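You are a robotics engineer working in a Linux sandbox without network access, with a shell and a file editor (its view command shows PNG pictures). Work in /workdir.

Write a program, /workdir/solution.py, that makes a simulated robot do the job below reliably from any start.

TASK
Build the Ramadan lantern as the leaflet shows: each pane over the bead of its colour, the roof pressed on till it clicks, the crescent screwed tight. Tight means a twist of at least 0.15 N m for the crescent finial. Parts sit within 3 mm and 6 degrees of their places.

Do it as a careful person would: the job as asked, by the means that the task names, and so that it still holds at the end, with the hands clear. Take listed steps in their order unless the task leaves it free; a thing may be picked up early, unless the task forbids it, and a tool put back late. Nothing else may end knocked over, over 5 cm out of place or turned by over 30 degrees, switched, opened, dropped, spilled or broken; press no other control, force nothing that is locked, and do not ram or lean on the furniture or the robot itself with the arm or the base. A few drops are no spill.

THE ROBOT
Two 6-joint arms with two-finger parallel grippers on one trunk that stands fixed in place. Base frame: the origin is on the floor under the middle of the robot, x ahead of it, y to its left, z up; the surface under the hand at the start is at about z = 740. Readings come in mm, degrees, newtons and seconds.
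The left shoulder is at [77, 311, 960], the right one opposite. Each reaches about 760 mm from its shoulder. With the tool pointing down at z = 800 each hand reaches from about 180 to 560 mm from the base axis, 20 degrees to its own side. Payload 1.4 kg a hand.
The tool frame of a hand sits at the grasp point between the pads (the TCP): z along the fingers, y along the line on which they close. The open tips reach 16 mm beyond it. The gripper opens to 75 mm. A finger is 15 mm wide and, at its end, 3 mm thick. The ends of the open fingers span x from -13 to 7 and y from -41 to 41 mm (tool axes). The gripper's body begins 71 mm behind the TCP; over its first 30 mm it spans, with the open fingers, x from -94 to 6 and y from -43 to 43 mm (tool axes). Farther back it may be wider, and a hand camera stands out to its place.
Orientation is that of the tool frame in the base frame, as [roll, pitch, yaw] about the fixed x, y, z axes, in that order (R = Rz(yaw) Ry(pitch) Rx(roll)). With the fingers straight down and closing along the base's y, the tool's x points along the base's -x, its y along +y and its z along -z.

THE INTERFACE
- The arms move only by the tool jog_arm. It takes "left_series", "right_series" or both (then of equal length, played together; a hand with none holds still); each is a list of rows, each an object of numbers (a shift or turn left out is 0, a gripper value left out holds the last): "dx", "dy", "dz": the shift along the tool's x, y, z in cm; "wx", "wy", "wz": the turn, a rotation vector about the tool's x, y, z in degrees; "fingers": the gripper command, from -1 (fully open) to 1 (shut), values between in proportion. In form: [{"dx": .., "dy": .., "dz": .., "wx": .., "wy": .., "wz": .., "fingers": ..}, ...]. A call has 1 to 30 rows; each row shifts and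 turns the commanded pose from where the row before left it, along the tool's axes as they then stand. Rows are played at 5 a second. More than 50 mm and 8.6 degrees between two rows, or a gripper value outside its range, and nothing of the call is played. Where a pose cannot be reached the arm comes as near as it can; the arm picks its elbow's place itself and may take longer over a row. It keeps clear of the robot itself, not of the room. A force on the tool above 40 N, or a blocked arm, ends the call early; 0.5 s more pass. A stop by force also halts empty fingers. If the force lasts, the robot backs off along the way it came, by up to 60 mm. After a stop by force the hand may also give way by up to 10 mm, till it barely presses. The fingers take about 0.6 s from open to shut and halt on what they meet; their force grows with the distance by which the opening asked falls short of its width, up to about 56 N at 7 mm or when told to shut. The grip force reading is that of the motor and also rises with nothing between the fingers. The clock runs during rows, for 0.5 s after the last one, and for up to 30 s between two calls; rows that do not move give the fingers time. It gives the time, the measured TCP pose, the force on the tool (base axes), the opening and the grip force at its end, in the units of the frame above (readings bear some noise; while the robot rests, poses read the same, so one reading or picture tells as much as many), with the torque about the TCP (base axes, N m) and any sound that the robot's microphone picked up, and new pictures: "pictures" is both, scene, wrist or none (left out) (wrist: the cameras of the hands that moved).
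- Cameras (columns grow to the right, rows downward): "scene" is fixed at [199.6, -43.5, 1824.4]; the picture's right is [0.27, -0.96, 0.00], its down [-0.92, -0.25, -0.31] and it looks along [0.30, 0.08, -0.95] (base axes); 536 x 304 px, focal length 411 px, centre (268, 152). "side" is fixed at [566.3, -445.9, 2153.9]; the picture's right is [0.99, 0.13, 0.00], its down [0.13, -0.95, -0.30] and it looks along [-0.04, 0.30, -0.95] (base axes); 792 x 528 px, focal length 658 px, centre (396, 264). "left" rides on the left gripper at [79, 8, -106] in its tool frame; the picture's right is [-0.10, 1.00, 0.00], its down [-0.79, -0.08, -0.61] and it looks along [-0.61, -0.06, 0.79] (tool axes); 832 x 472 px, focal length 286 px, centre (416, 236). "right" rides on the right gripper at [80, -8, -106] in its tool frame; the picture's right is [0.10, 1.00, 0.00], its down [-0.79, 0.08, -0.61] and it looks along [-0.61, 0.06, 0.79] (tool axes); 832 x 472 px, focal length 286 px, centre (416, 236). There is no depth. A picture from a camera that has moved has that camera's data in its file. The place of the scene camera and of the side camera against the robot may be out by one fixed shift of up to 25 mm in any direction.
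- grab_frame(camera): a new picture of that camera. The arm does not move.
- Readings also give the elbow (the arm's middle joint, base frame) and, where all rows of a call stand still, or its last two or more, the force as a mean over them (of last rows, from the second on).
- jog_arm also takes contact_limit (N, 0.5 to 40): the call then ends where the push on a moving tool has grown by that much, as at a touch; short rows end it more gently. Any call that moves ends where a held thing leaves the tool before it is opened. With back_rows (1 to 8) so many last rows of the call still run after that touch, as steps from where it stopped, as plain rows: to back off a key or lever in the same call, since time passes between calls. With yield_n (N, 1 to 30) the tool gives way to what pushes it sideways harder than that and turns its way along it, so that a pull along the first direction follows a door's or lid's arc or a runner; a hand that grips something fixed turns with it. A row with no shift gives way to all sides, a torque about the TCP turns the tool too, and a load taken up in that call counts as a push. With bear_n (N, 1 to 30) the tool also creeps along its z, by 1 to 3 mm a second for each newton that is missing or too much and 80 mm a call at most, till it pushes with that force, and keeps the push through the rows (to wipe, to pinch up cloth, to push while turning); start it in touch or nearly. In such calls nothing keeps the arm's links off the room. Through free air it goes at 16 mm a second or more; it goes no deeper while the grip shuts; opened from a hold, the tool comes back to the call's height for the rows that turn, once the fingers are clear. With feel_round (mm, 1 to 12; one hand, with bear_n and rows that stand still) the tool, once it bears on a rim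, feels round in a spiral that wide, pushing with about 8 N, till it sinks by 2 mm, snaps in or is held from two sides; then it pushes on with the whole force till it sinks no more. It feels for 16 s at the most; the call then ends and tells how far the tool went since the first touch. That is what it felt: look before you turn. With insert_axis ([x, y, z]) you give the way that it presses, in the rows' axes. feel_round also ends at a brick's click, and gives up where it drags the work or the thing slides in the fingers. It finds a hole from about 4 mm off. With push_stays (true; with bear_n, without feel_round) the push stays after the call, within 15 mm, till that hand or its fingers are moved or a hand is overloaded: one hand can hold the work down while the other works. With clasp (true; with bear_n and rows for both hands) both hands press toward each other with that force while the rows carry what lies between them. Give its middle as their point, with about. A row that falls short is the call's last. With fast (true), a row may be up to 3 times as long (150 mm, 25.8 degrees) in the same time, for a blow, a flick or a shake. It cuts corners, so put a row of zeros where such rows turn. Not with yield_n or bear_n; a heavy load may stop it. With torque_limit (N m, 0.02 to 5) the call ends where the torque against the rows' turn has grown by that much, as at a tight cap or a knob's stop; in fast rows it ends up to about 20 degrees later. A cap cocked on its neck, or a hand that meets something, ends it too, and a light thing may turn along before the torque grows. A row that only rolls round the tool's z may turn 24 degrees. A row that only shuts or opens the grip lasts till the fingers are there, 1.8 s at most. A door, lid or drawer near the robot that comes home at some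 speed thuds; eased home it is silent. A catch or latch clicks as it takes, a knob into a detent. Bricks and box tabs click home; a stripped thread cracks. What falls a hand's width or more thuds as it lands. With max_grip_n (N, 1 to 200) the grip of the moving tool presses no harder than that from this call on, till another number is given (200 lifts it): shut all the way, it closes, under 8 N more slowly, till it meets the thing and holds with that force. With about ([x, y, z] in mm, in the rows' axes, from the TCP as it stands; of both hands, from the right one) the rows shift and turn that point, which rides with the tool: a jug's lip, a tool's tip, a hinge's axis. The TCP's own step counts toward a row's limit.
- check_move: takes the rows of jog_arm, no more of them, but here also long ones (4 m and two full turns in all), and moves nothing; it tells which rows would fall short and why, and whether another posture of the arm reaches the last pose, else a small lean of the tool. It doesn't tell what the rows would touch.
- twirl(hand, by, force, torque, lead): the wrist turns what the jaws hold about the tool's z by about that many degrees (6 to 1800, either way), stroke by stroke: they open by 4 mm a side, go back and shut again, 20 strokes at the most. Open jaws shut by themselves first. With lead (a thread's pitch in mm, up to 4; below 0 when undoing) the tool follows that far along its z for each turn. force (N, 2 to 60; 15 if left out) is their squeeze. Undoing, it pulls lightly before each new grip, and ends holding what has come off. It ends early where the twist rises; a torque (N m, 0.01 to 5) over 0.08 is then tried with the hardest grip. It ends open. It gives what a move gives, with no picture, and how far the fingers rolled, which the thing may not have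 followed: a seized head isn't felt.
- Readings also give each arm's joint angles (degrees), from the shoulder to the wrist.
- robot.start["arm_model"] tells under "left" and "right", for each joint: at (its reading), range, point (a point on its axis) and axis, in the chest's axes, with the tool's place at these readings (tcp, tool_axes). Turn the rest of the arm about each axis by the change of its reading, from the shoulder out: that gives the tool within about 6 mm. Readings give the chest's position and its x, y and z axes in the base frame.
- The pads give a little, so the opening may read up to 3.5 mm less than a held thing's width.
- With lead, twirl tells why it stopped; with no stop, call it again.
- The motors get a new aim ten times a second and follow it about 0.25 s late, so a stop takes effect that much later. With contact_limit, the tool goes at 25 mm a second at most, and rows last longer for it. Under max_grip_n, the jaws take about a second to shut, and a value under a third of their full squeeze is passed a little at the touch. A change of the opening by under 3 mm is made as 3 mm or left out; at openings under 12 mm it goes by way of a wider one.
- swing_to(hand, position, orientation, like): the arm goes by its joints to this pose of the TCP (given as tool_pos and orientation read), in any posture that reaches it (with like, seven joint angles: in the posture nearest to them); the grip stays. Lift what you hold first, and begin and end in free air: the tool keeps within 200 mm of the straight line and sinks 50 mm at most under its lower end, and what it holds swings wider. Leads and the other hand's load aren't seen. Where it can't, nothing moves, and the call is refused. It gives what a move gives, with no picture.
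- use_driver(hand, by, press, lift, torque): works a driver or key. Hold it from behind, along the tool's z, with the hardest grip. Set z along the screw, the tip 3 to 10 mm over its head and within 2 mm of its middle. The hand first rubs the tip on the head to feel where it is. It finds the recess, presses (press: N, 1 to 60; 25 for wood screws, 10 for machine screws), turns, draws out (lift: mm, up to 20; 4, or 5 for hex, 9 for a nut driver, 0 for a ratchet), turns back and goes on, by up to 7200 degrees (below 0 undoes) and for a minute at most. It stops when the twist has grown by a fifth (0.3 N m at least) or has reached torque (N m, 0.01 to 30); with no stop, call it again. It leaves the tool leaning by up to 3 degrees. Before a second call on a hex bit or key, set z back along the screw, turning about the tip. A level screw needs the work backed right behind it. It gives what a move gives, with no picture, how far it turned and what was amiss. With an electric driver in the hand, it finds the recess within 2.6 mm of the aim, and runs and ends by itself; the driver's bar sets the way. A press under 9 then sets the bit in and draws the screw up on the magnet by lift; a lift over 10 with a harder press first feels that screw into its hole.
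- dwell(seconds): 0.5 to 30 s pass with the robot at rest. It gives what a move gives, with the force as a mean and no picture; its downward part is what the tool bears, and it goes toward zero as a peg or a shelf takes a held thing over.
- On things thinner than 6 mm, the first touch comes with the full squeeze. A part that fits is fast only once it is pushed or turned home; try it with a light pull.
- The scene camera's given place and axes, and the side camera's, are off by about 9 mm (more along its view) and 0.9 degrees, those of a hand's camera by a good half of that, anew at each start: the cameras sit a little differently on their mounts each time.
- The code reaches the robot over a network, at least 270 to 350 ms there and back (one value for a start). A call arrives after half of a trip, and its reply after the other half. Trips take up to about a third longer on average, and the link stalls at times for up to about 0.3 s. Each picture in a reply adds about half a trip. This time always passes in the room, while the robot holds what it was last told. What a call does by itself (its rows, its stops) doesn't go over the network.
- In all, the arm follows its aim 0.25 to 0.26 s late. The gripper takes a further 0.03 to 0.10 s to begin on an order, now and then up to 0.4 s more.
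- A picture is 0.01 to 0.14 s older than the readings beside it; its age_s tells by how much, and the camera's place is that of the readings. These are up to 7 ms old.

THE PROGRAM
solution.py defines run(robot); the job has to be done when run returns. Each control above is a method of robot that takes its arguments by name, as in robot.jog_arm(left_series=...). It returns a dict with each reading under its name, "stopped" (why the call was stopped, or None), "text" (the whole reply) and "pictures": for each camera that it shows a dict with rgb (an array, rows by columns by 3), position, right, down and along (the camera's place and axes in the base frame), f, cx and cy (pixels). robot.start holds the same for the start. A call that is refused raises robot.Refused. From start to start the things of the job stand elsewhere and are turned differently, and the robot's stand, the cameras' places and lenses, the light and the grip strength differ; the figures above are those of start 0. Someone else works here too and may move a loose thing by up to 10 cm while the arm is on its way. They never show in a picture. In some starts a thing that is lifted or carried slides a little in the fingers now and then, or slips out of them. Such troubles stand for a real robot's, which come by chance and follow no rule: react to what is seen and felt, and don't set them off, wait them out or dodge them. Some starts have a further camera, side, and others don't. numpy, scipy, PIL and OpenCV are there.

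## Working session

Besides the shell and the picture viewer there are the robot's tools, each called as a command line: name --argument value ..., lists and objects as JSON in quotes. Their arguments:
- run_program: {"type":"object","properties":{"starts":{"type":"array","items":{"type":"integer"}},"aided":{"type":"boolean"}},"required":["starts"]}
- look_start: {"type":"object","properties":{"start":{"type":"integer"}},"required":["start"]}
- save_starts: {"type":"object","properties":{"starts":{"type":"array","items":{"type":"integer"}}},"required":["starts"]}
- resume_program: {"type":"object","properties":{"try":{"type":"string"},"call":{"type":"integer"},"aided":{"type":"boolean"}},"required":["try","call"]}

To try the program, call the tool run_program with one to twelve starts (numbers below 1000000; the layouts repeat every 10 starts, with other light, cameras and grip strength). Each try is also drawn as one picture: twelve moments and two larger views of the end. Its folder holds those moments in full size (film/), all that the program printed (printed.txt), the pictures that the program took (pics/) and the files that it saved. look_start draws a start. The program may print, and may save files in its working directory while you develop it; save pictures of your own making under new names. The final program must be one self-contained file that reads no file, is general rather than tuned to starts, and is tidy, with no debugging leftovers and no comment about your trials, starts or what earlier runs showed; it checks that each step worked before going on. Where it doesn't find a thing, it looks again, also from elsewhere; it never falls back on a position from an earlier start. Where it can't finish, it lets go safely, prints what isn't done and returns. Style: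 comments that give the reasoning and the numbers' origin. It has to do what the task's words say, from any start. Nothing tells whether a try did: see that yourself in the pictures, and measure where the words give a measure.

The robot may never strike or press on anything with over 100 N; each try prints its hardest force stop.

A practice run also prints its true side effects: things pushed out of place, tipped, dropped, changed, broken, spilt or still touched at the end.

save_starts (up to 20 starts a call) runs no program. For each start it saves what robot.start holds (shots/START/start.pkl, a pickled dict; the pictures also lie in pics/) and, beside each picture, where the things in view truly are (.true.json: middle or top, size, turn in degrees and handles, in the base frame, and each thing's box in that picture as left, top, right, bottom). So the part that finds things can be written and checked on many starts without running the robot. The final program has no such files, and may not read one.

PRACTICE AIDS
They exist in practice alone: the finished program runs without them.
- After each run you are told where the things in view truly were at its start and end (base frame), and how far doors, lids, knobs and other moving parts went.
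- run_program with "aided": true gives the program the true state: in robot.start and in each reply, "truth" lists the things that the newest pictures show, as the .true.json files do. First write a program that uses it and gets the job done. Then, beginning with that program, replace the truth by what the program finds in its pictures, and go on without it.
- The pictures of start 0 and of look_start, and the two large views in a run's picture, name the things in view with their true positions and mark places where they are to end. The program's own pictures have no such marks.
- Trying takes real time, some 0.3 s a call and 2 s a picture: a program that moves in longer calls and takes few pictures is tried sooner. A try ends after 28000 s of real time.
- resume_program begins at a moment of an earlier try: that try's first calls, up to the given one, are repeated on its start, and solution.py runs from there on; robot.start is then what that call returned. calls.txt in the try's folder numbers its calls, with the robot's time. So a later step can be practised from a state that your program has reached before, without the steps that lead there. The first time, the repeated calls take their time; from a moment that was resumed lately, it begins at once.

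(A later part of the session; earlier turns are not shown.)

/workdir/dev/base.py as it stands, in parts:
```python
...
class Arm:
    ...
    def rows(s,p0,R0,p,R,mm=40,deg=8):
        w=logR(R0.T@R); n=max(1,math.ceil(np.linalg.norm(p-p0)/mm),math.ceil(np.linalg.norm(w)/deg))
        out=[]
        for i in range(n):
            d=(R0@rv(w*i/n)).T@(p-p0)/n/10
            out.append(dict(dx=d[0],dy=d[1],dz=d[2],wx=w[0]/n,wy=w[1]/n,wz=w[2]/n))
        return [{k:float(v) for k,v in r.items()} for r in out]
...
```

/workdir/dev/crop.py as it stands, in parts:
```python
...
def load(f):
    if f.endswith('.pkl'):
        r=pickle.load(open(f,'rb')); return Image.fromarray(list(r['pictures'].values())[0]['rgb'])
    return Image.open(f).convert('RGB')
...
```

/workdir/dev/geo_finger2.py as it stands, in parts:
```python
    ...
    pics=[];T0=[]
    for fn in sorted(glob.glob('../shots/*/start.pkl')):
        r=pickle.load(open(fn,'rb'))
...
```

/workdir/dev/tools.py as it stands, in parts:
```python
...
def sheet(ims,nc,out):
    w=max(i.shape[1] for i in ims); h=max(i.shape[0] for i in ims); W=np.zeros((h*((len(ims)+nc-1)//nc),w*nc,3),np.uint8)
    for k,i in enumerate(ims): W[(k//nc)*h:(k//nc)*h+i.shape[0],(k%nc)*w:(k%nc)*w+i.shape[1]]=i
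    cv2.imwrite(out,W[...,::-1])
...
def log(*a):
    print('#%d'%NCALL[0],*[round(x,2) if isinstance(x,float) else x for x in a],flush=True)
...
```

```bash
cd /workdir/runs; for s in 134; do echo "=== $s"; grep -v -E "held|follow|errors|lantern|enter|sunk|wick" 028_start$s/out.txt | cut -c1-170 | grep -v -E "^  |Traceback" | awk 'f||/=====/{f=1;print}' | head -230; done
```

```text
=== 134
#23 ===== candle
#24 spot candle 0.58 76 [473.8 309.5 760.1 | yaw -0.0 tilt 2.5]
#25 spot candle 0.67 76 [471.9 305.6 768.3 | yaw -0.1 tilt 3.8]
#25 plan 69.08 160.0 [ -3.35  -3.75   0.76  -1.24 -10.3    1.58]
#26 spot candle 0.56 76 [466.2 304.4 778.3 | yaw -0.2 tilt 4.9]
#26 plan 68.76 160.0 [ 6.92 -0.35 -2.99  1.96 -1.57  2.02]
#27 spot candle 0.64 76 [464.4 306.6 771.4 | yaw -0.2 tilt 6.5]
#27 plan 68.56 160.0 [ 2.84  2.08 -1.23  1.7  -2.11  4.59]
#35 grip 0.39 0.0 [ 1.03  0.32 -0.03]
candle: the fingers missed it; trying again
#38 spot candle 0.62 89 [464.6 246.0 752.5 | yaw -176.2 tilt 89.9]
#39 spot candle 0.57 90 [464.8 248.8 752.6 | yaw 161.7 tilt 86.5]
#40 spot candle 0.63 78 [498.5 234.1 756.3 | yaw -29.8 tilt 103.1]
#41 spot candle 0.65 90 [480.3 234.4 783.5 | yaw 135.9 tilt 107.7]
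#41 plan -15.59 105.0 [-20.64  34.76   4.79  15.41  35.81 -90.85]
#42 spot candle 0.69 78 [473.3 234.5 778.5 | yaw 88.3 tilt 107.6]
#42 plan -16.92 105.0 [ 2.9  23.21  1.58  4.3   0.45 -7.7 ]
#43 spot candle 0.78 76 [483.6 277.7 749.2 | yaw 0.0 tilt 3.3]
#43 plan 66.68 160.0 [ 27.89  -4.54  18.29  -9.59 -36.19 105.59]
#44 spot candle 0.42 76 [470.0 302.3 752.9 | yaw 0.0 tilt 1.9]
candle: it is no longer where it was; trying again
#46 spot candle 0.61 89 [471.6 251.8 743.0 | yaw 28.4 tilt 86.3]
#47 spot candle 0.57 89 [464.3 250.6 754.3 | yaw 144.3 tilt 86.8]
#48 spot candle 0.67 89 [483.6 238.5 777.6 | yaw 131.7 tilt 108.0]
#49 spot candle 0.68 78 [495.3 232.7 756.6 | yaw -2.6 tilt 92.5]
#49 plan -14.49 120.0 [-35.82  36.04   8.18  16.82  33.4  -98.89]
#50 spot candle 0.64 90 [506.1 238.7 779.5 | yaw 84.8 tilt 107.2]
#50 plan -16.12 105.0 [ 0.73 -4.96  0.57 -0.84 -0.12 -0.61]
#51 spot candle 0.62 89 [506.5 238.2 781.7 | yaw 101.7 tilt 107.0]
#51 plan -16.05 105.0 [ 0.33 -0.22  0.2  -0.15 -0.38  1.38]
#62 grip 81.44 6.6 [-37.44  40.61  75.88]
candle: the fingers missed it; trying again
#65 spot candle 0.65 89 [526.4 376.1 757.9 | yaw 8.1 tilt 91.2]
#66 spot candle 0.6 77 [529.7 461.8 756.4 | yaw 30.0 tilt 97.6]
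#67 spot candle 0.63 88 [552.0 244.4 759.6 | yaw -98.3 tilt 101.9]
#68 spot candle 0.63 83 [535.3 242.0 778.7 | yaw 145.4 tilt 107.6]
#69 spot candle 0.62 88 [553.2 244.2 755.7 | yaw -113.2 tilt 105.0]
#70 spot candle 0.68 90 [536.9 241.8 776.4 | yaw 131.9 tilt 106.5]
#70 plan -17.55 85.0 [-15.92  29.59   3.85  -1.52  19.77 -89.48]
#71 spot candle 0.76 90 [547.2 235.9 761.6 | yaw 43.1 tilt 96.5]
#71 plan -17.17 115.0 [-0.36 -1.31 -0.08  3.15 20.15 -7.5 ]
#72 spot candle 0.69 78 [530.5 323.3 741.2 | yaw -57.6 tilt 77.1]
#72 plan -11.69 125.0 [ 57.1   14.08  34.81 -79.99 -20.69 157.57]
#74 spot candle 0.54 90 [536.8 240.7 780.3 | yaw 68.3 tilt 107.1]
candle: it is no longer where it was; trying again
#76 spot candle 0.66 76 [535.0 397.3 755.2 | yaw -0.0 tilt 1.5]
#77 spot candle 0.56 88 [517.3 392.9 753.6 | yaw 28.9 tilt 67.3]
#78 spot candle 0.58 78 [554.1 243.9 757.8 | yaw -88.4 tilt 100.0]
#79 spot candle 0.65 79 [545.2 242.5 758.6 | yaw 23.3 tilt 85.5]
#80 spot candle 0.66 88 [546.2 246.8 763.1 | yaw -62.3 tilt 110.0]
#81 spot candle 0.59 79 [546.1 242.8 758.2 | yaw 11.7 tilt 88.5]
#82 spot candle 0.83 76 [533.5 399.4 744.1 | yaw 0.0 tilt 1.8]
#83 spot candle 0.52 76 [536.8 395.0 747.1 | yaw 0.0 tilt 3.5]
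#84 spot candle 0.78 89 [518.8 373.1 763.8 | yaw 178.9 tilt 84.6]
#85 spot candle 0.53 77 [542.8 377.3 753.3 | yaw 108.8 tilt 83.2]
#86 spot candle 0.65 89 [586.7 311.5 754.6 | yaw -175.4 tilt 63.3]
#87 spot candle 0.58 77 [534.8 381.4 755.6 | yaw -177.1 tilt 89.5]
#88 spot candle 0.63 77 [546.4 242.1 757.4 | yaw 3.7 tilt 90.6]
#89 spot candle 0.63 78 [546.3 242.7 759.0 | yaw 2.0 tilt 91.8]
#90 spot candle 0.58 90 [487.5 -169.1 755.0 | yaw -44.5 tilt 99.4]
#91 spot candle 0.59 89 [485.3 -174.6 753.2 | yaw 4.7 tilt 101.3]
#93 spot candle 0.51 90 [700.9 -132.6 749.9 | yaw 148.2 tilt 59.3]
#94 spot candle 0.47 90 [710.0 -127.7 753.1 | yaw 130.1 tilt 69.9]
#95 spot candle 0.46 87 [639.6 -168.9 798.9 | yaw 30.2 tilt 120.4]
#96 spot candle 0.58 76 [694.6 -302.4 760.5 | yaw -0.0 tilt 2.7]
#97 spot candle 0.32 90 [665.7 -312.4 799.8 | yaw -31.2 tilt 125.2]
#98 spot candle 0.54 77 [518.2 -263.6 759.1 | yaw 26.2 tilt 98.7]
#99 spot candle 0.34 89 [534.8 -261.5 754.9 | yaw 90.2 tilt 70.7]
#100 spot candle 0.43 88 [450.0 -343.9 803.7 | yaw -179.8 tilt 126.4]
#101 spot candle 0.59 87 [702.1 -139.9 755.0 | yaw 142.0 tilt 88.9]
#102 spot candle 0.65 87 [707.5 -132.5 755.8 | yaw 176.4 tilt 87.5]
#102 plan -24.66 85.0 [-102.54   35.05   76.07    7.11   -6.83  -80.58]
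#103 spot candle 0.53 88 [709.7 -130.5 756.7 | yaw 178.9 tilt 88.9]
candle: it is no longer where it was; trying again
#105 spot candle 0.65 89 [691.0 198.9 753.5 | yaw -120.0 tilt 64.4]
candle: it lies out of reach; trying again
#106 spot candle 0.74 85 [693.8 183.9 747.6 | yaw -122.6 tilt 59.9]
candle: it lies out of reach; trying again
#107 spot candle 0.5 83 [658.3 128.3 793.3 | yaw 58.9 tilt 117.7]
#108 spot candle 0.51 89 [701.9 -136.9 749.9 | yaw 149.1 tilt 65.4]
#109 spot candle 0.6 88 [703.5 -134.0 758.4 | yaw 23.0 tilt 86.4]
#110 spot candle 0.45 87 [639.5 -168.9 798.7 | yaw 30.7 tilt 119.2]
#111 spot candle 0.59 76 [693.2 -301.0 761.4 | yaw -0.0 tilt 2.2]
#112 spot candle 0.19 76 [686.1 -314.8 763.7 | yaw 0.0 tilt 6.1]
#113 spot candle 0.52 75 [517.1 -263.0 760.0 | yaw 105.4 tilt 95.9]
#114 spot candle 0.34 89 [535.0 -261.5 755.9 | yaw 99.0 tilt 71.9]
#115 spot candle 0.4 90 [477.4 -325.8 751.7 | yaw 94.7 tilt 70.8]
#116 spot candle 0.57 89 [694.7 -143.6 761.1 | yaw -171.1 tilt 90.2]
#117 spot candle 0.62 88 [694.8 -134.9 765.1 | yaw 138.9 tilt 86.3]
#118 spot candle 0.54 79 [688.8 -131.6 765.4 | yaw -173.5 tilt 91.0]
#119 spot candle 0.61 88 [693.5 -138.2 767.0 | yaw 175.7 tilt 87.3]
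#121 spot candle 0.62 88 [550.8 330.9 751.7 | yaw -10.5 tilt 88.8]
#122 spot candle 0.61 78 [537.1 243.5 774.8 | yaw 35.1 tilt 100.6]
#123 spot candle 0.63 85 [546.2 246.6 762.5 | yaw -60.0 tilt 109.5]
#124 spot candle 0.67 89 [536.4 241.6 777.3 | yaw 141.8 tilt 107.0]
#124 plan -17.55 85.0 [-24.67  29.09   5.67  -0.84  19.8  -88.65]
#125 spot candle 0.61 87 [526.3 233.9 763.6 | yaw 76.6 tilt 96.9]
#125 plan -17.13 115.0 [ 3.51 23.4   0.66  2.94 19.82 -7.84]
#126 spot candle 0.79 76 [536.5 292.2 749.0 | yaw -0.0 tilt 3.1]
#126 plan 66.65 160.0 [ 20.06  -7.32  12.88 -10.19 -38.91 103.63]
#127 spot candle 0.49 76 [520.5 313.3 755.8 | yaw -0.0 tilt 3.2]
candle: it is no longer where it was; trying again
#129 spot candle 0.6 89 [523.6 264.7 744.2 | yaw 28.9 tilt 85.4]
#130 spot candle 0.54 89 [521.2 264.0 747.1 | yaw 26.0 tilt 85.9]
#131 spot candle 0.58 79 [555.6 246.3 755.3 | yaw -100.5 tilt 99.1]
#132 spot candle 0.57 76 [548.2 242.0 756.6 | yaw -177.2 tilt 89.8]
#133 spot candle 0.66 88 [545.4 246.9 762.9 | yaw -59.4 tilt 107.3]
#134 spot candle 0.62 89 [535.8 242.7 779.7 | yaw 139.6 tilt 106.9]
#135 spot candle 0.81 76 [534.2 399.0 744.2 | yaw 0.0 tilt 1.7]
#136 spot candle 0.56 76 [517.5 391.5 768.4 | yaw -0.0 tilt 1.2]
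#137 spot candle 0.9 89 [518.4 323.0 789.0 | yaw -43.1 tilt 122.3]
#138 spot candle 0.5 88 [515.7 315.0 792.2 | yaw -51.6 tilt 120.0]
#139 spot candle 0.62 88 [559.1 338.1 762.8 | yaw 80.5 tilt 100.5]
#140 spot candle 0.65 89 [539.9 239.7 770.8 | yaw 24.3 tilt 103.4]
#141 spot candle 0.68 90 [541.2 242.6 769.0 | yaw 31.3 tilt 101.1]
#142 spot candle 0.63 80 [537.8 243.7 773.7 | yaw 97.6 tilt 104.5]
#143 spot candle 0.58 90 [487.0 -167.0 757.6 | yaw -48.5 tilt 98.5]
#144 spot candle 0.6 89 [402.5 -183.9 740.3 | yaw 172.9 tilt 78.1]
#146 spot candle 0.53 90 [702.0 -136.8 749.2 | yaw 141.5 tilt 62.0]
#147 spot candle 0.5 89 [710.0 -127.8 752.8 | yaw 119.5 tilt 69.7]
#148 spot candle 0.45 87 [639.7 -169.0 798.7 | yaw 30.8 tilt 118.6]
#149 spot candle 0.6 76 [694.9 -301.3 760.5 | yaw -0.0 tilt 2.5]
#150 spot candle 0.31 90 [665.9 -311.7 799.7 | yaw -30.5 tilt 125.1]
#151 spot candle 0.53 70 [531.7 -172.8 752.5 | yaw 157.1 tilt 92.8]
#152 spot candle 0.36 89 [534.1 -179.0 782.7 | yaw -86.0 tilt 107.1]
#153 spot candle 0.39 90 [404.9 -256.5 788.0 | yaw 58.4 tilt 115.2]
#154 spot candle 0.46 89 [655.4 -153.4 797.6 | yaw 37.1 tilt 118.5]
#155 spot candle 0.65 90 [697.4 -134.8 760.2 | yaw 27.7 tilt 93.5]
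#156 spot candle 0.65 88 [706.1 -136.2 756.7 | yaw -164.9 tilt 88.4]
#156 plan -35.55 95.0 [-98.29  35.21  74.16  14.72   3.06 -78.88]
#157 spot candle 0.61 80 [709.1 -132.1 758.3 | yaw -170.8 tilt 89.5]
candle: it lies out of reach; trying again
#159 spot candle 0.68 88 [690.6 195.9 754.4 | yaw -116.7 tilt 65.4]
candle: it lies out of reach; trying again
#159 LOST candle it could not be put in its place
#160 STATE 1
#160 ===== red pane
#162 spot red pane 0.93 97 [531.5 354.0 746.8 | yaw 96.0 tilt 1.7]
#163 spot red pane 0.93 100 [531.4 352.7 749.2 | yaw 95.0 tilt 0.8]
#163 plan 60.58 160.0 [-5.83 -1.04  1.35 -0.43 -6.76  1.61]
#164 spot red pane 0.95 100 [531.6 350.3 749.5 | yaw 95.5 tilt 0.9]
#164 plan 60.53 160.0 [-1.31 -2.85  0.41  0.01 -0.09 -0.5 ]
#165 spot red pane 0.94 100 [530.7 350.2 749.1 | yaw 95.7 tilt 1.9]
#165 plan 60.47 160.0 [-1.56 -1.38  0.53 -0.3   1.04 -0.31]
#176 grip 0.34 51.2 [-0.33  0.12  0.45]
#177 turn 11.54 0
#177 DROP red pane 0 [535.4 348.1 885.6 | yaw -174.6 tilt 163.2]
red pane: dropped on purpose; trying again
#181 spot red pane 0.96 100 [532.1 352.2 746.4 | yaw 98.2 tilt 1.7]
#182 spot red pane 0.94 100 [530.8 350.9 748.9 | yaw 96.8 tilt 1.3]
#182 plan 60.58 160.0 [-6.41 -0.9   1.51 -1.11 -5.89 -0.23]
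#183 spot red pane 0.95 100 [532.0 348.2 749.3 | yaw 95.8 tilt 1.2]
#183 plan 60.49 160.0 [-1.35 -2.94  0.4   0.5  -0.31  1.  ]
#184 spot red pane 0.92 100 [531.9 347.6 749.8 | yaw 94.5 tilt 1.0]
#184 plan 60.45 160.0 [-0.55 -0.48  0.18  0.72  0.04  1.28]
#196 grip -2.87 51.2 [-1.61  0.35 -2.5 ]
#197 turn 11.0 0
#214 down 0.31 [-0.96 -2.2   0.32 -0.37 -0.49 -0.5 ]
#217 inspect 0.81 38 (0.2, array([ 0.  , -0.63, -1.24,  0.18,  0.01, -0.43]))
#218 inspect 0.8 41 (0.6, array([ 0.  , -0.5 , -0.72,  0.35,  0.03, -0.41]))
#218 took 122.75 10.69 710.6
#218 STATE 2
#218 ===== red pane
#219 spot red pane 0.82 100 [601.5 440.9 747.4 | yaw 98.3 tilt 1.9]
#220 spot red pane 1.0 100 [599.8 434.9 750.3 | yaw 95.7 tilt 1.9]
#220 plan 61.84 150.0 [-23.93  -6.56  11.34   3.64  -2.88   8.25]
#221 spot red pane 0.97 100 [599.6 431.5 750.8 | yaw 95.0 tilt 2.3]
#221 plan 61.75 150.0 [ 0.83 -3.06 -0.5   0.56  1.12  0.38]
#222 spot red pane 0.98 100 [600.7 430.0 751.6 | yaw 95.2 tilt 1.1]
#222 plan 61.72 150.0 [-0.02 -1.23  0.   -0.06 -1.43 -0.19]
#232 grip 0.37 51.5 [-0.47 -0.18  0.66]
#233 turn 13.66 0
#247 down 0.07 [-1.27 -1.88  0.07 -0.46 -0.11  0.06]
#250 inspect 0.88 40 (0.8, array([-0.  , -0.9 ,  0.1 , -0.37,  0.02, -0.09]))
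#250 took 66.26 4.79 769.5
#250 STATE 3
#250 ===== green pane
#251 spot green pane 0.93 100 [525.1 431.7 748.2 | yaw 96.7 tilt 2.2]
#252 spot green pane 0.95 100 [524.5 430.3 748.7 | yaw 95.8 tilt 2.8]
#252 plan 62.08 155.0 [-10.45  -3.27   2.36   2.18  -9.69   9.71]
#253 spot green pane 0.96 100 [527.5 426.0 750.1 | yaw 95.2 tilt 1.6]
#253 plan 61.94 155.0 [ 0.59 -3.48 -0.32  0.92 -0.92  0.5 ]
#254 spot green pane 0.97 100 [527.4 425.5 750.2 | yaw 94.9 tilt 1.8]
#254 plan 62.04 155.0 [ 2.02 -1.96 -0.92  0.45  0.48  0.18]
#265 grip -0.56 51.2 [ 0.32 -0.02 -0.74]
#266 turn 11.64 0
#267 DROP green pane 2 [431.2 222.5 988.6 | yaw -175.6 tilt 159.1]
#268 TEXT heard: thud
green pane: dropped on purpose; trying again
#271 spot green pane 0.98 128 [423.8 216.5 745.6 | yaw 96.2 tilt 89.6]
#272 spot green pane 0.97 128 [423.8 215.3 744.9 | yaw 96.0 tilt 89.6]
green pane: it lies out of reach; trying again
#274 spot green pane 0.97 128 [422.7 216.0 745.7 | yaw 96.0 tilt 89.9]
#275 spot green pane 0.97 128 [423.8 215.2 744.4 | yaw 95.9 tilt 89.6]
green pane: it lies out of reach; trying again
#277 spot green pane 0.96 128 [424.1 215.6 743.8 | yaw 96.0 tilt 89.6]
#278 spot green pane 0.97 128 [424.0 215.5 743.8 | yaw 96.0 tilt 89.5]
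green pane: it lies out of reach; trying again
#280 spot green pane 0.97 128 [424.2 215.1 742.9 | yaw 96.1 tilt 89.5]
#281 spot green pane 0.97 128 [423.4 215.0 745.1 | yaw 96.0 tilt 89.6]
green pane: it lies out of reach; trying again
#283 spot green pane 0.97 128 [423.8 215.3 744.3 | yaw 96.0 tilt 89.6]
#284 spot green pane 0.97 128 [423.3 216.0 746.2 | yaw 95.8 tilt 90.0]
green pane: it lies out of reach; trying again
#286 spot green pane 0.97 128 [422.4 215.8 746.5 | yaw 95.8 tilt 89.9]
#287 spot green pane 0.97 128 [422.6 214.8 746.0 | yaw 95.5 tilt 90.2]
green pane: it lies out of reach; trying again
#289 spot green pane 0.97 128 [424.6 216.2 743.2 | yaw 96.2 tilt 89.4]
#290 spot green pane 0.97 128 [423.8 215.3 744.7 | yaw 95.9 tilt 89.6]
green pane: it lies out of reach; trying again
#292 spot green pane 0.97 128 [422.8 215.9 745.5 | yaw 95.9 tilt 89.9]
#293 spot green pane 0.97 128 [423.4 215.4 745.5 | yaw 95.8 tilt 89.9]
green pane: it lies out of reach; trying again
#295 spot green pane 0.96 128 [422.4 215.7 746.5 | yaw 95.7 tilt 90.1]
#296 spot green pane 0.97 128 [423.0 215.6 746.3 | yaw 95.7 tilt 90.1]
green pane: it lies out of reach; trying again
#297 LOST green pane it could not be put in its place
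#298 STATE 4
#298 ===== green pane
#299 spot green pane 0.71 68 [603.7 277.5 748.5 | yaw 134.9 tilt 0.5]
#300 spot green pane 0.95 100 [614.1 278.8 747.2 | yaw 92.8 tilt 2.4]
#300 plan 57.68 150.0 [-38.69   2.72  18.2   -2.63  -2.42  -4.39]
#301 spot green pane 0.97 100 [610.7 279.0 749.5 | yaw 95.1 tilt 3.0]
#301 plan 57.44 150.0 [ 2.5   2.36 -1.37 -1.61  1.51 -1.55]
#302 spot green pane 0.99 100 [610.8 279.2 750.6 | yaw 94.8 tilt 3.0]
#302 plan 57.65 150.0 [-0.42  1.45  0.22  0.13 -0.22  0.29]
#308 grip -0.73 51.2 [-1.89  0.05  0.09]
#309 turn 10.07 0
#321 down -0.4 [ 0.16 -2.8  -0.39 -0.42  0.43 -0.17]
#324 inspect 0.75 52 (1.0, array([ 0.  , -0.3 ,  1.64, -0.18, -0.04, -0.87]))
```

```bash
cd /workdir/dev; cat ov.py; cat lib.py; python ov.py 028_start134 3 4 24,25,26,27 candle; ls ../runs/028_start134 | head -30
```

```text
# ov.py run scale ncol call[,call..] [name filter]: overlays of the last fit of each (call, shape)
from lib import *
run,sc,nc=sys.argv[1],float(sys.argv[2]),int(sys.argv[3]); calls=[int(c) for c in sys.argv[4].split(',')]; flt=sys.argv[5] if len(sys.argv)>5 else ''
R=records(run); ims=[]
def shape_of(r):
    if r.get('shape'): s=copy.copy(FRAME); s.__dict__=shapes[r['shape']]; return s
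    return {s.name:s for s in (FRAME,ROOF,DOME,FINIAL,CANDLE,*PANES.values())}[r['name']]
shapes={r['key']:r['data'] for r in R if r['kind']=='shape'}
for c in calls:
    F=[r for r in R if r['kind']=='fit' and r['call']==c and r['name']!='hand' and flt in r['name']]; best={}
    for r in F:
        if r['name'] not in best or r['score']>=best[r['name']]['score']-.02: best[r['name']]=r
    if not best: continue
    for r in best.values(): print(c,r['name'],r['caller'],round(r['score'],2),r['count'],show(r['pose']))
    im=overlay(view_of(run,F[-1]),[(shape_of(r),r['pose']) for r in best.values()],sc=sc); cv2.putText(im,str(c),(3,14),0,.5,(255,255,255)); ims.append(im)
sheet(ims,nc,'../pics/m.png')
import glob as _g, os as _o, pickle, time, sys
for _f in sorted(_g.glob('/workdir/dev/src/[a-e]_*.py')): exec(compile(open(_f).read(),_f,'exec'))
np.set_printoptions(precision=2,suppress=True,linewidth=200)
exec(open('/workdir/dev/tools.py').read())
24 candle <genexpr> 0.57 76 [466.3 380.7 755.6 | yaw 0.0 tilt 2.0]
25 candle <genexpr> 0.66 76 [472.1 305.6 768.0 | yaw -0.1 tilt 3.8]
26 candle <genexpr> 0.56 76 [466.2 304.4 778.3 | yaw -0.2 tilt 4.9]
27 candle <genexpr> 0.64 76 [464.4 306.6 771.4 | yaw -0.2 tilt 6.5]
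calls.txt
film
film.png
log.pkl
out.txt
pics
printed.txt
solution.py
state_0.pkl
state_1.pkl
state_2.pkl
state_3.pkl
state_4.pkl
state_5.pkl
state_6.pkl
v000_left.png
v000_right.png
v003_right.png
v004_right.png
v005_right.png
v006_right.png
v007_right.png
v015_right.png
v016_right.png
v017_right.png
v018_right.png
v020_left.png
v021_left.png
v022_left.png
v023_left.png
```

View /workdir/pics/m.png

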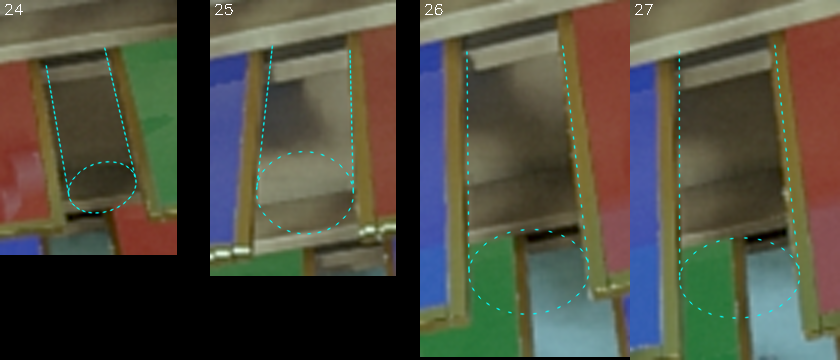

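View /workdir/runs/028_start134/v024_left.png

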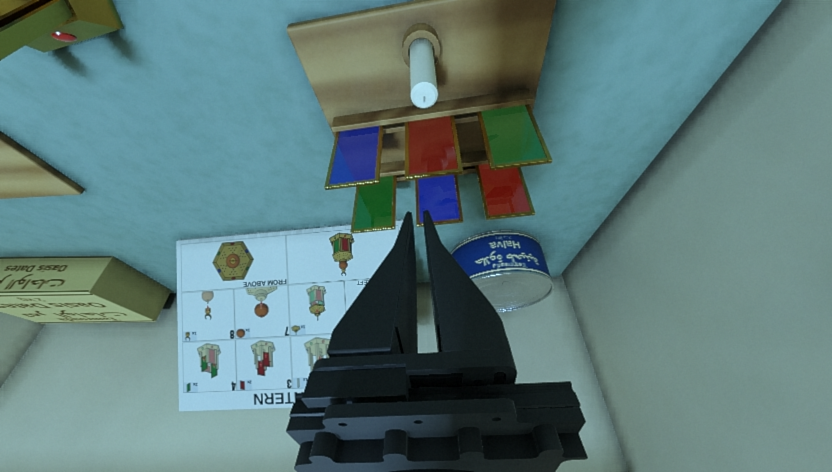

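save_starts --starts '[200,201,202,203,204,205,206,207,208,209,210,211,212,213,214,215,216,217,218,219]'

```text
shots/200: start.pkl, pics/000_scene.true.json, pics/000_right.true.json, pics/000_left.true.json, pics/000_side.true.json
shots/201: start.pkl, pics/000_scene.true.json, pics/000_right.true.json, pics/000_left.true.json, pics/000_side.true.json
shots/202: start.pkl, pics/000_scene.true.json, pics/000_right.true.json, pics/000_left.true.json, pics/000_side.true.json
shots/203: start.pkl, pics/000_scene.true.json, pics/000_right.true.json, pics/000_left.true.json, pics/000_side.true.json
shots/204: start.pkl, pics/000_scene.true.json, pics/000_right.true.json, pics/000_left.true.json, pics/000_side.true.json
shots/205: start.pkl, pics/000_scene.true.json, pics/000_right.true.json, pics/000_left.true.json, pics/000_side.true.json
shots/206: start.pkl, pics/000_scene.true.json, pics/000_right.true.json, pics/000_left.true.json, pics/000_side.true.json
shots/207: start.pkl, pics/000_scene.true.json, pics/000_right.true.json, pics/000_left.true.json, pics/000_side.true.json
shots/208: start.pkl, pics/000_scene.true.json, pics/000_right.true.json, pics/000_left.true.json, pics/000_side.true.json
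shots/209: start.pkl, pics/000_scene.true.json, pics/000_right.true.json, pics/000_left.true.json, pics/000_side.true.json
shots/210: start.pkl, pics/000_scene.true.json, pics/000_right.true.json, pics/000_left.true.json, pics/000_side.true.json
shots/211: start.pkl, pics/000_scene.true.json, pics/000_right.true.json, pics/000_left.true.json, pics/000_side.true.json
shots/212: start.pkl, pics/000_scene.true.json, pics/000_right.true.json, pics/000_left.true.json, pics/000_side.true.json
shots/213: start.pkl, pics/000_scene.true.json, pics/000_right.true.json, pics/000_left.true.json, pics/000_side.true.json
shots/214: start.pkl, pics/000_scene.true.json, pics/000_right.true.json, pics/000_left.true.json, pics/000_side.true.json
shots/215: start.pkl, pics/000_scene.true.json, pics/000_right.true.json, pics/000_left.true.json, pics/000_side.true.json
shots/216: start.pkl, pics/000_scene.true.json, pics/000_right.true.json, pics/000_left.true.json, pics/000_side.true.json
shots/217: start.pkl, pics/000_scene.true.json, pics/000_right.true.json, pics/000_left.true.json, pics/000_side.true.json
shots/218: start.pkl, pics/000_scene.true.json, pics/000_right.true.json, pics/000_left.true.json, pics/000_side.true.json
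shots/219: start.pkl, pics/000_scene.true.json, pics/000_right.true.json, pics/000_left.true.json, pics/000_side.true.json
```

```bash
cd /workdir; ls shots; ls shots/200 shots/200/pics; cat shots/200/pics/000_left.true.json | head -c 1500; df -h /workdir | tail -1
```

```text
0
1
10
11
12
13
14
15
16
17
18
19
2
200
201
202
203
204
205
206
207
208
209
210
211
212
213
214
215
216
217
218
219
27
28
3
37
38
4
47
48
5
57
58
6
67
7
77
8
87
9
97
shots/200:
pics
start.pkl

shots/200/pics:
000_left.json
000_left.png
000_left.true.json
000_right.json
000_right.png
000_right.true.json
000_scene.json
000_scene.png
000_scene.true.json
000_side.json
000_side.png
000_side.true.json
{"time_s": 0.0, "things": [{"name": "lantern frame", "centre": [550.0, 26.0, 804.0], "size": [173.0, 150.0, 128.0], "yaw": -114.0, "tilt": 0, "foot_top_z": [740.0, 868.0], "box": [66, 260, 234, 389]}, {"name": "tall wax candle", "centre": [460.0, 317.0, 795.0], "size": [20.0, 20.0, 86.0], "yaw": -82.0, "tilt": 0, "foot_top_z": [752.0, 838.0]}, {"name": "red pane", "centre": [524.0, 326.0, 803.0], "size": [52.0, 4.0, 102.0], "yaw": -82.0, "tilt": 0, "foot_top_z": [752.0, 854.0], "box": [342, 294, 359, 343]}, {"name": "green pane", "centre": [513.0, 402.0, 803.0], "size": [52.0, 4.0, 102.0], "yaw": -82.0, "tilt": 0, "foot_top_z": [752.0, 854.0], "box": [365, 288, 406, 340]}, {"name": "blue pane", "centre": [535.0, 251.0, 803.0], "size": [52.0, 4.0, 102.0], "yaw": -82.0, "tilt": 0, "foot_top_z": [752.0, 854.0]}, {"name": "red pane", "centre": [585.0, 412.0, 803.0], "size": [52.0, 4.0, 102.0], "yaw": -82.0, "tilt": 0, "foot_top_z": [752.0, 854.0], "box": [380, 318, 416, 370]}, {"name": "green pane", "centre": [607.0, 262.0, 803.0], "size": [52.0, 4.0, 102.0], "yaw": -82.0, "tilt": 0, "foot_top_z": [752.0, 854.0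]}, {"name": "blue pane", "centre": [596.0, 337.0, 803.0], "size": [52.0, 4.0, 102.0], "yaw": -82.0, "tilt": 0, "foot_top_z": [752.0, 854.0], "box": [341, 324, 370, 373]}, {"name": "copper dome", "centre": [562.0, -397.0, 773.0], "size": [56.0, 56.0, 42.0], "yaw": 117.0, "tilt": 0, "foot_top_z": [752.0, 794.0]}, {"name": "lantern roof", "centre": [512.0, -251.0, 808.0], "si/dev/vda        252G  4.0G   78G   5% /
```

save_starts --starts '[220,221,222,223,224,225,226,227,228,229,230,231,232,233,234,235,236,237,238,239]'

```text
shots/220: start.pkl, pics/000_scene.true.json, pics/000_right.true.json, pics/000_left.true.json, pics/000_side.true.json
shots/221: start.pkl, pics/000_scene.true.json, pics/000_right.true.json, pics/000_left.true.json, pics/000_side.true.json
shots/222: start.pkl, pics/000_scene.true.json, pics/000_right.true.json, pics/000_left.true.json, pics/000_side.true.json
shots/223: start.pkl, pics/000_scene.true.json, pics/000_right.true.json, pics/000_left.true.json, pics/000_side.true.json
shots/224: start.pkl, pics/000_scene.true.json, pics/000_right.true.json, pics/000_left.true.json, pics/000_side.true.json
shots/225: start.pkl, pics/000_scene.true.json, pics/000_right.true.json, pics/000_left.true.json, pics/000_side.true.json
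shots/226: start.pkl, pics/000_scene.true.json, pics/000_right.true.json, pics/000_left.true.json, pics/000_side.true.json
shots/227: start.pkl, pics/000_scene.true.json, pics/000_right.true.json, pics/000_left.true.json, pics/000_side.true.json
shots/228: start.pkl, pics/000_scene.true.json, pics/000_right.true.json, pics/000_left.true.json, pics/000_side.true.json
shots/229: start.pkl, pics/000_scene.true.json, pics/000_right.true.json, pics/000_left.true.json, pics/000_side.true.json
shots/230: start.pkl, pics/000_scene.true.json, pics/000_right.true.json, pics/000_left.true.json, pics/000_side.true.json
shots/231: start.pkl, pics/000_scene.true.json, pics/000_right.true.json, pics/000_left.true.json, pics/000_side.true.json
shots/232: start.pkl, pics/000_scene.true.json, pics/000_right.true.json, pics/000_left.true.json, pics/000_side.true.json
shots/233: start.pkl, pics/000_scene.true.json, pics/000_right.true.json, pics/000_left.true.json, pics/000_side.true.json
shots/234: start.pkl, pics/000_scene.true.json, pics/000_right.true.json, pics/000_left.true.json, pics/000_side.true.json
shots/235: start.pkl, pics/000_scene.true.json, pics/000_right.true.json, pics/000_left.true.json, pics/000_side.true.json
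shots/236: start.pkl, pics/000_scene.true.json, pics/000_right.true.json, pics/000_left.true.json, pics/000_side.true.json
shots/237: start.pkl, pics/000_scene.true.json, pics/000_right.true.json, pics/000_left.true.json, pics/000_side.true.json
shots/238: start.pkl, pics/000_scene.true.json, pics/000_right.true.json, pics/000_left.true.json, pics/000_side.true.json
shots/239: start.pkl, pics/000_scene.true.json, pics/000_right.true.json, pics/000_left.true.json, pics/000_side.true.json
```

save_starts --starts '[240,241,242,243,244,245,246,247,248,249,250,251,252,253,254,255,256,257,258,134]'

```text
shots/240: start.pkl, pics/000_scene.true.json, pics/000_right.true.json, pics/000_left.true.json, pics/000_side.true.json
shots/241: start.pkl, pics/000_scene.true.json, pics/000_right.true.json, pics/000_left.true.json, pics/000_side.true.json
shots/242: start.pkl, pics/000_scene.true.json, pics/000_right.true.json, pics/000_left.true.json, pics/000_side.true.json
shots/243: start.pkl, pics/000_scene.true.json, pics/000_right.true.json, pics/000_left.true.json, pics/000_side.true.json
shots/244: start.pkl, pics/000_scene.true.json, pics/000_right.true.json, pics/000_left.true.json, pics/000_side.true.json
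shots/245: start.pkl, pics/000_scene.true.json, pics/000_right.true.json, pics/000_left.true.json, pics/000_side.true.json
shots/246: start.pkl, pics/000_scene.true.json, pics/000_right.true.json, pics/000_left.true.json, pics/000_side.true.json
shots/247: start.pkl, pics/000_scene.true.json, pics/000_right.true.json, pics/000_left.true.json, pics/000_side.true.json
shots/248: start.pkl, pics/000_scene.true.json, pics/000_right.true.json, pics/000_left.true.json, pics/000_side.true.json
shots/249: start.pkl, pics/000_scene.true.json, pics/000_right.true.json, pics/000_left.true.json, pics/000_side.true.json
shots/250: start.pkl, pics/000_scene.true.json, pics/000_right.true.json, pics/000_left.true.json, pics/000_side.true.json
shots/251: start.pkl, pics/000_scene.true.json, pics/000_right.true.json, pics/000_left.true.json, pics/000_side.true.json
shots/252: start.pkl, pics/000_scene.true.json, pics/000_right.true.json, pics/000_left.true.json, pics/000_side.true.json
shots/253: start.pkl, pics/000_scene.true.json, pics/000_right.true.json, pics/000_left.true.json, pics/000_side.true.json
shots/254: start.pkl, pics/000_scene.true.json, pics/000_right.true.json, pics/000_left.true.json, pics/000_side.true.json
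shots/255: start.pkl, pics/000_scene.true.json, pics/000_right.true.json, pics/000_left.true.json, pics/000_side.true.json
shots/256: start.pkl, pics/000_scene.true.json, pics/000_right.true.json, pics/000_left.true.json, pics/000_side.true.json
shots/257: start.pkl, pics/000_scene.true.json, pics/000_right.true.json, pics/000_left.true.json, pics/000_side.true.json
shots/258: start.pkl, pics/000_scene.true.json, pics/000_right.true.json, pics/000_left.true.json, pics/000_side.true.json
shots/134: start.pkl, pics/000_scene.true.json, pics/000_right.true.json, pics/000_left.true.json, pics/000_side.true.json
```

```bash
cd /workdir/dev; cat > h1.py <<'E'
from lib import *
import glob
ss=sorted(int(s) for s in os.listdir('../shots'))
ss=[s for s in ss if s>=134][:60]
ims=[]
for s in ss:
    im=cv2.imread(f'../shots/{s}/pics/000_left.png')[...,::-1]
    im=cv2.resize(im[130:472,120:560],None,fx=.42,fy=.42,interpolation=cv2.INTER_AREA).copy(); cv2.putText(im,str(s),(2,12),0,.45,(255,0,255)); ims.append(im)
sheet(ims,10,'../pics/m.png')
E
python h1.py
```

```text
Traceback (most recent call last):
  File "/workdir/dev/h1.py", line 3, in <module>
    ss=sorted(int(s) for s in os.listdir('../shots'))
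                              ^^
NameError: name 'os' is not defined. Did you forget to import 'os'?
```

```bash
cd /workdir/dev; sed -i 's/^import glob$/import glob,os/' h1.py; python h1.py
```

```text
(no output)
```

View /workdir/pics/m.png

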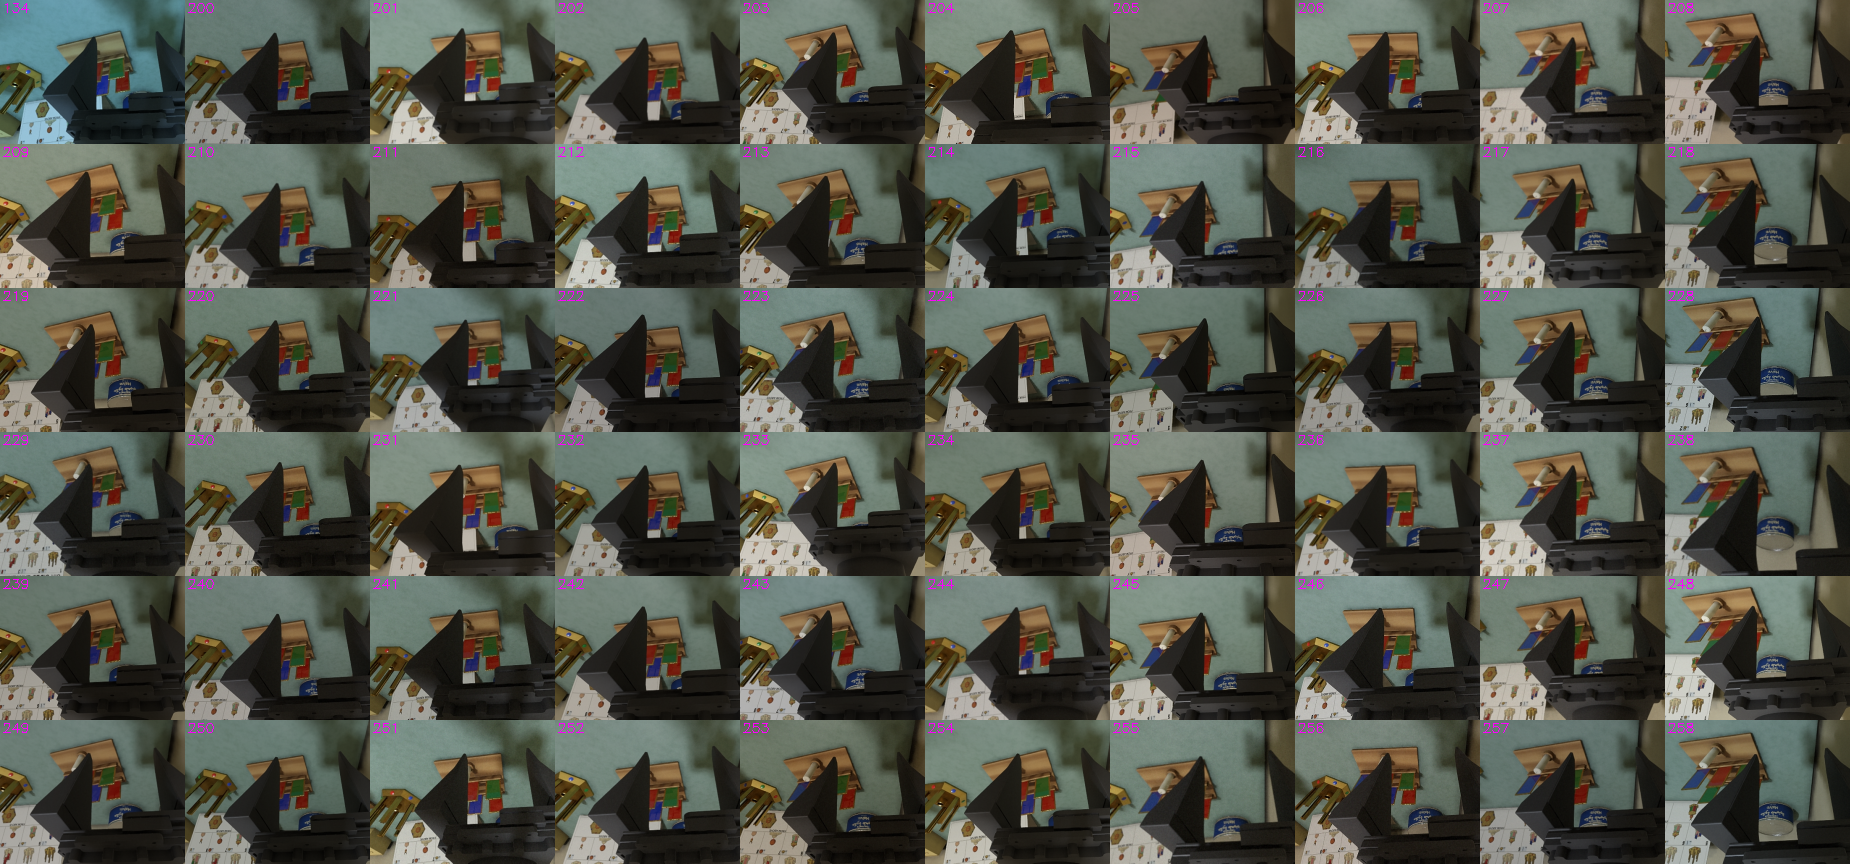

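```bash
cd /workdir/dev; cat > h2.py <<'E'
from lib import *
import glob,os
ims=[]
for s in (134,204):
  for c in ('scene','left','right'):
    im=cv2.imread(f'../shots/{s}/pics/000_{c}.png')[...,::-1]
    im=cv2.resize(im,(624,354),interpolation=cv2.INTER_AREA).copy(); cv2.putText(im,str(s),(2,12),0,.45,(255,0,255)); ims.append(im)
sheet(ims,3,'../pics/m.png')
E
python h2.py
```

```text
(no output)
```

View /workdir/pics/m.png

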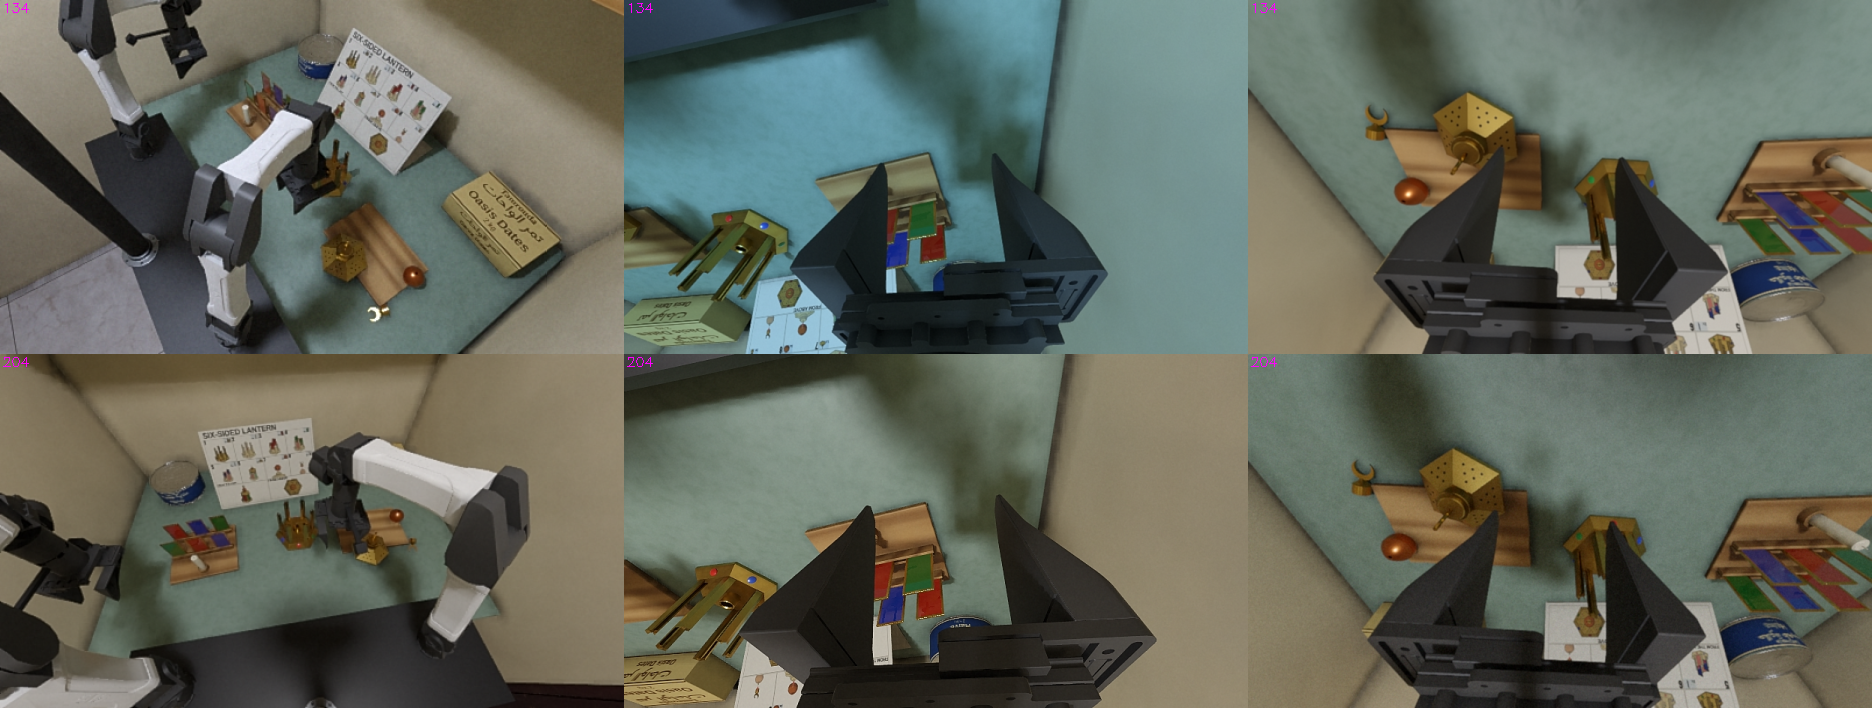

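```bash
cd /workdir/dev; cat > h3.py <<'E'
from lib import *
import glob,os
ss=sorted(int(s) for s in os.listdir('../shots')); rows=[]
def ratios(p): 
    l=np.log(p.astype(float)+4); return np.array([l[...,0]-l[...,1],(l[...,0]+l[...,1])/2-l[...,2]])
for s in ss:
    rep=pickle.load(open(f'../shots/{s}/start.pkl','rb'))
    for side in ('left','right'):
        rgb=rep['pictures'][side]['rgb']; b=cv2.blur(rgb.astype(np.float32),(5,5))
        g=b[385:465,340:490].reshape(-1,3); gm=np.median(g,0); 
        t=b[60:140,300:500].reshape(-1,3); tm=np.median(t,0)
        rows.append([s,side=='left',*gm,*np.median(ratios(g),1),*tm,*np.median(ratios(t),1)])
R=np.array(rows); np.save('/tmp/R.npy',R)
print(R[:,2:].mean(0),R[:,2:].std(0)); print(np.percentile(R[:,2:],[0,2,98,100],axis=0))
for k in (5,6):
    o=np.argsort(R[:,k]); print(R[np.r_[o[:4],o[-4:]]])
for L in (0,1):
  r=R[R[:,1]==L]
  for a,b in ((5,10),(6,11)): print(L,np.polyfit(r[:,a],r[:,b],1),np.corrcoef(r[:,a],r[:,b])[0,1],r[:,b].std(),(r[:,b]-r[:,a]).std())
E
python h3.py
```

```text
[ 31.27  29.38  26.19   0.06   0.14 100.06 114.01 103.3   -0.12   0.04] [ 8.77  8.69  8.89  0.05  0.09 18.42 20.51 21.87  0.04  0.05]
[[ 17.64  15.76  12.    -0.27  -0.16  61.08  68.    56.24  -0.41  -0.21]
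 [ 19.26  17.36  13.17  -0.04  -0.01  69.59  79.91  66.51  -0.19  -0.07]
 [ 44.95  42.52  41.3    0.13   0.31 132.3  150.26 142.24  -0.06   0.14]
 [110.84 106.48  89.32   0.15   0.37 141.96 163.64 155.88  -0.04   0.18]]
[[134.     1.    19.28  26.52  27.04  -0.27  -0.16  66.04 101.24 101.96  -0.41  -0.21]
 [250.     0.    27.16  29.68  28.92  -0.07  -0.    99.16 124.8  119.44  -0.22  -0.07]
 [ 47.     0.    31.84  33.68  34.2   -0.05  -0.02  94.04 116.36 112.4   -0.19  -0.07]
 [228.     1.    29.28  30.64  29.92  -0.04   0.   106.2  131.4  129.4   -0.2   -0.09]
 [219.     0.    35.08  30.08  26.24   0.14   0.2  123.24 128.6  110.12  -0.04   0.13]
 [  5.     0.    24.8   20.88  15.64   0.14   0.31  92.44 101.06  86.08  -0.07   0.11]
 [209.     1.    34.44  29.16  21.56   0.15   0.33 108.08 117.4  100.32  -0.06   0.11]
 [253.     1.    20.8   17.4   12.     0.15   0.37  73.96  80.14  63.8   -0.07   0.18]]
[[134.     1.    19.28  26.52  27.04  -0.27  -0.16  66.04 101.24 101.96  -0.41  -0.21]
 [ 47.     0.    31.84  33.68  34.2   -0.05  -0.02  94.04 116.36 112.4   -0.19  -0.07]
 [228.     0.    33.56  34.92  34.64  -0.04  -0.02 101.12 122.6  116.64  -0.18  -0.04]
 [214.     0.    36.36  36.8   37.36  -0.01  -0.01  95.6  113.68 108.8   -0.17  -0.04]
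 [  4.     1.    24.28  21.72  16.04   0.11   0.31  81.32  90.56  72.84  -0.1    0.16]
 [  9.     1.    24.44  20.76  15.16   0.13   0.32  71.84  80.04  67.16  -0.09   0.11]
 [209.     1.    34.44  29.16  21.56   0.15   0.33 108.08 117.4  100.32  -0.06   0.11]
 [253.     1.    20.8   17.4   12.     0.15   0.37  73.96  80.14  63.8   -0.07   0.18]]
0 [ 0.7  -0.15] 0.9007036068559933 0.0309251090253371 0.017883124473761645
0 [ 0.55 -0.03] 0.8502856011760791 0.04638250955131877 0.04058675640675978
1 [ 0.77 -0.18] 0.9457287004156405 0.04007257682702119 0.017269094783577313
1 [ 0.63 -0.07] 0.8543463324845523 0.058281213313741705 0.042337186971575354
```

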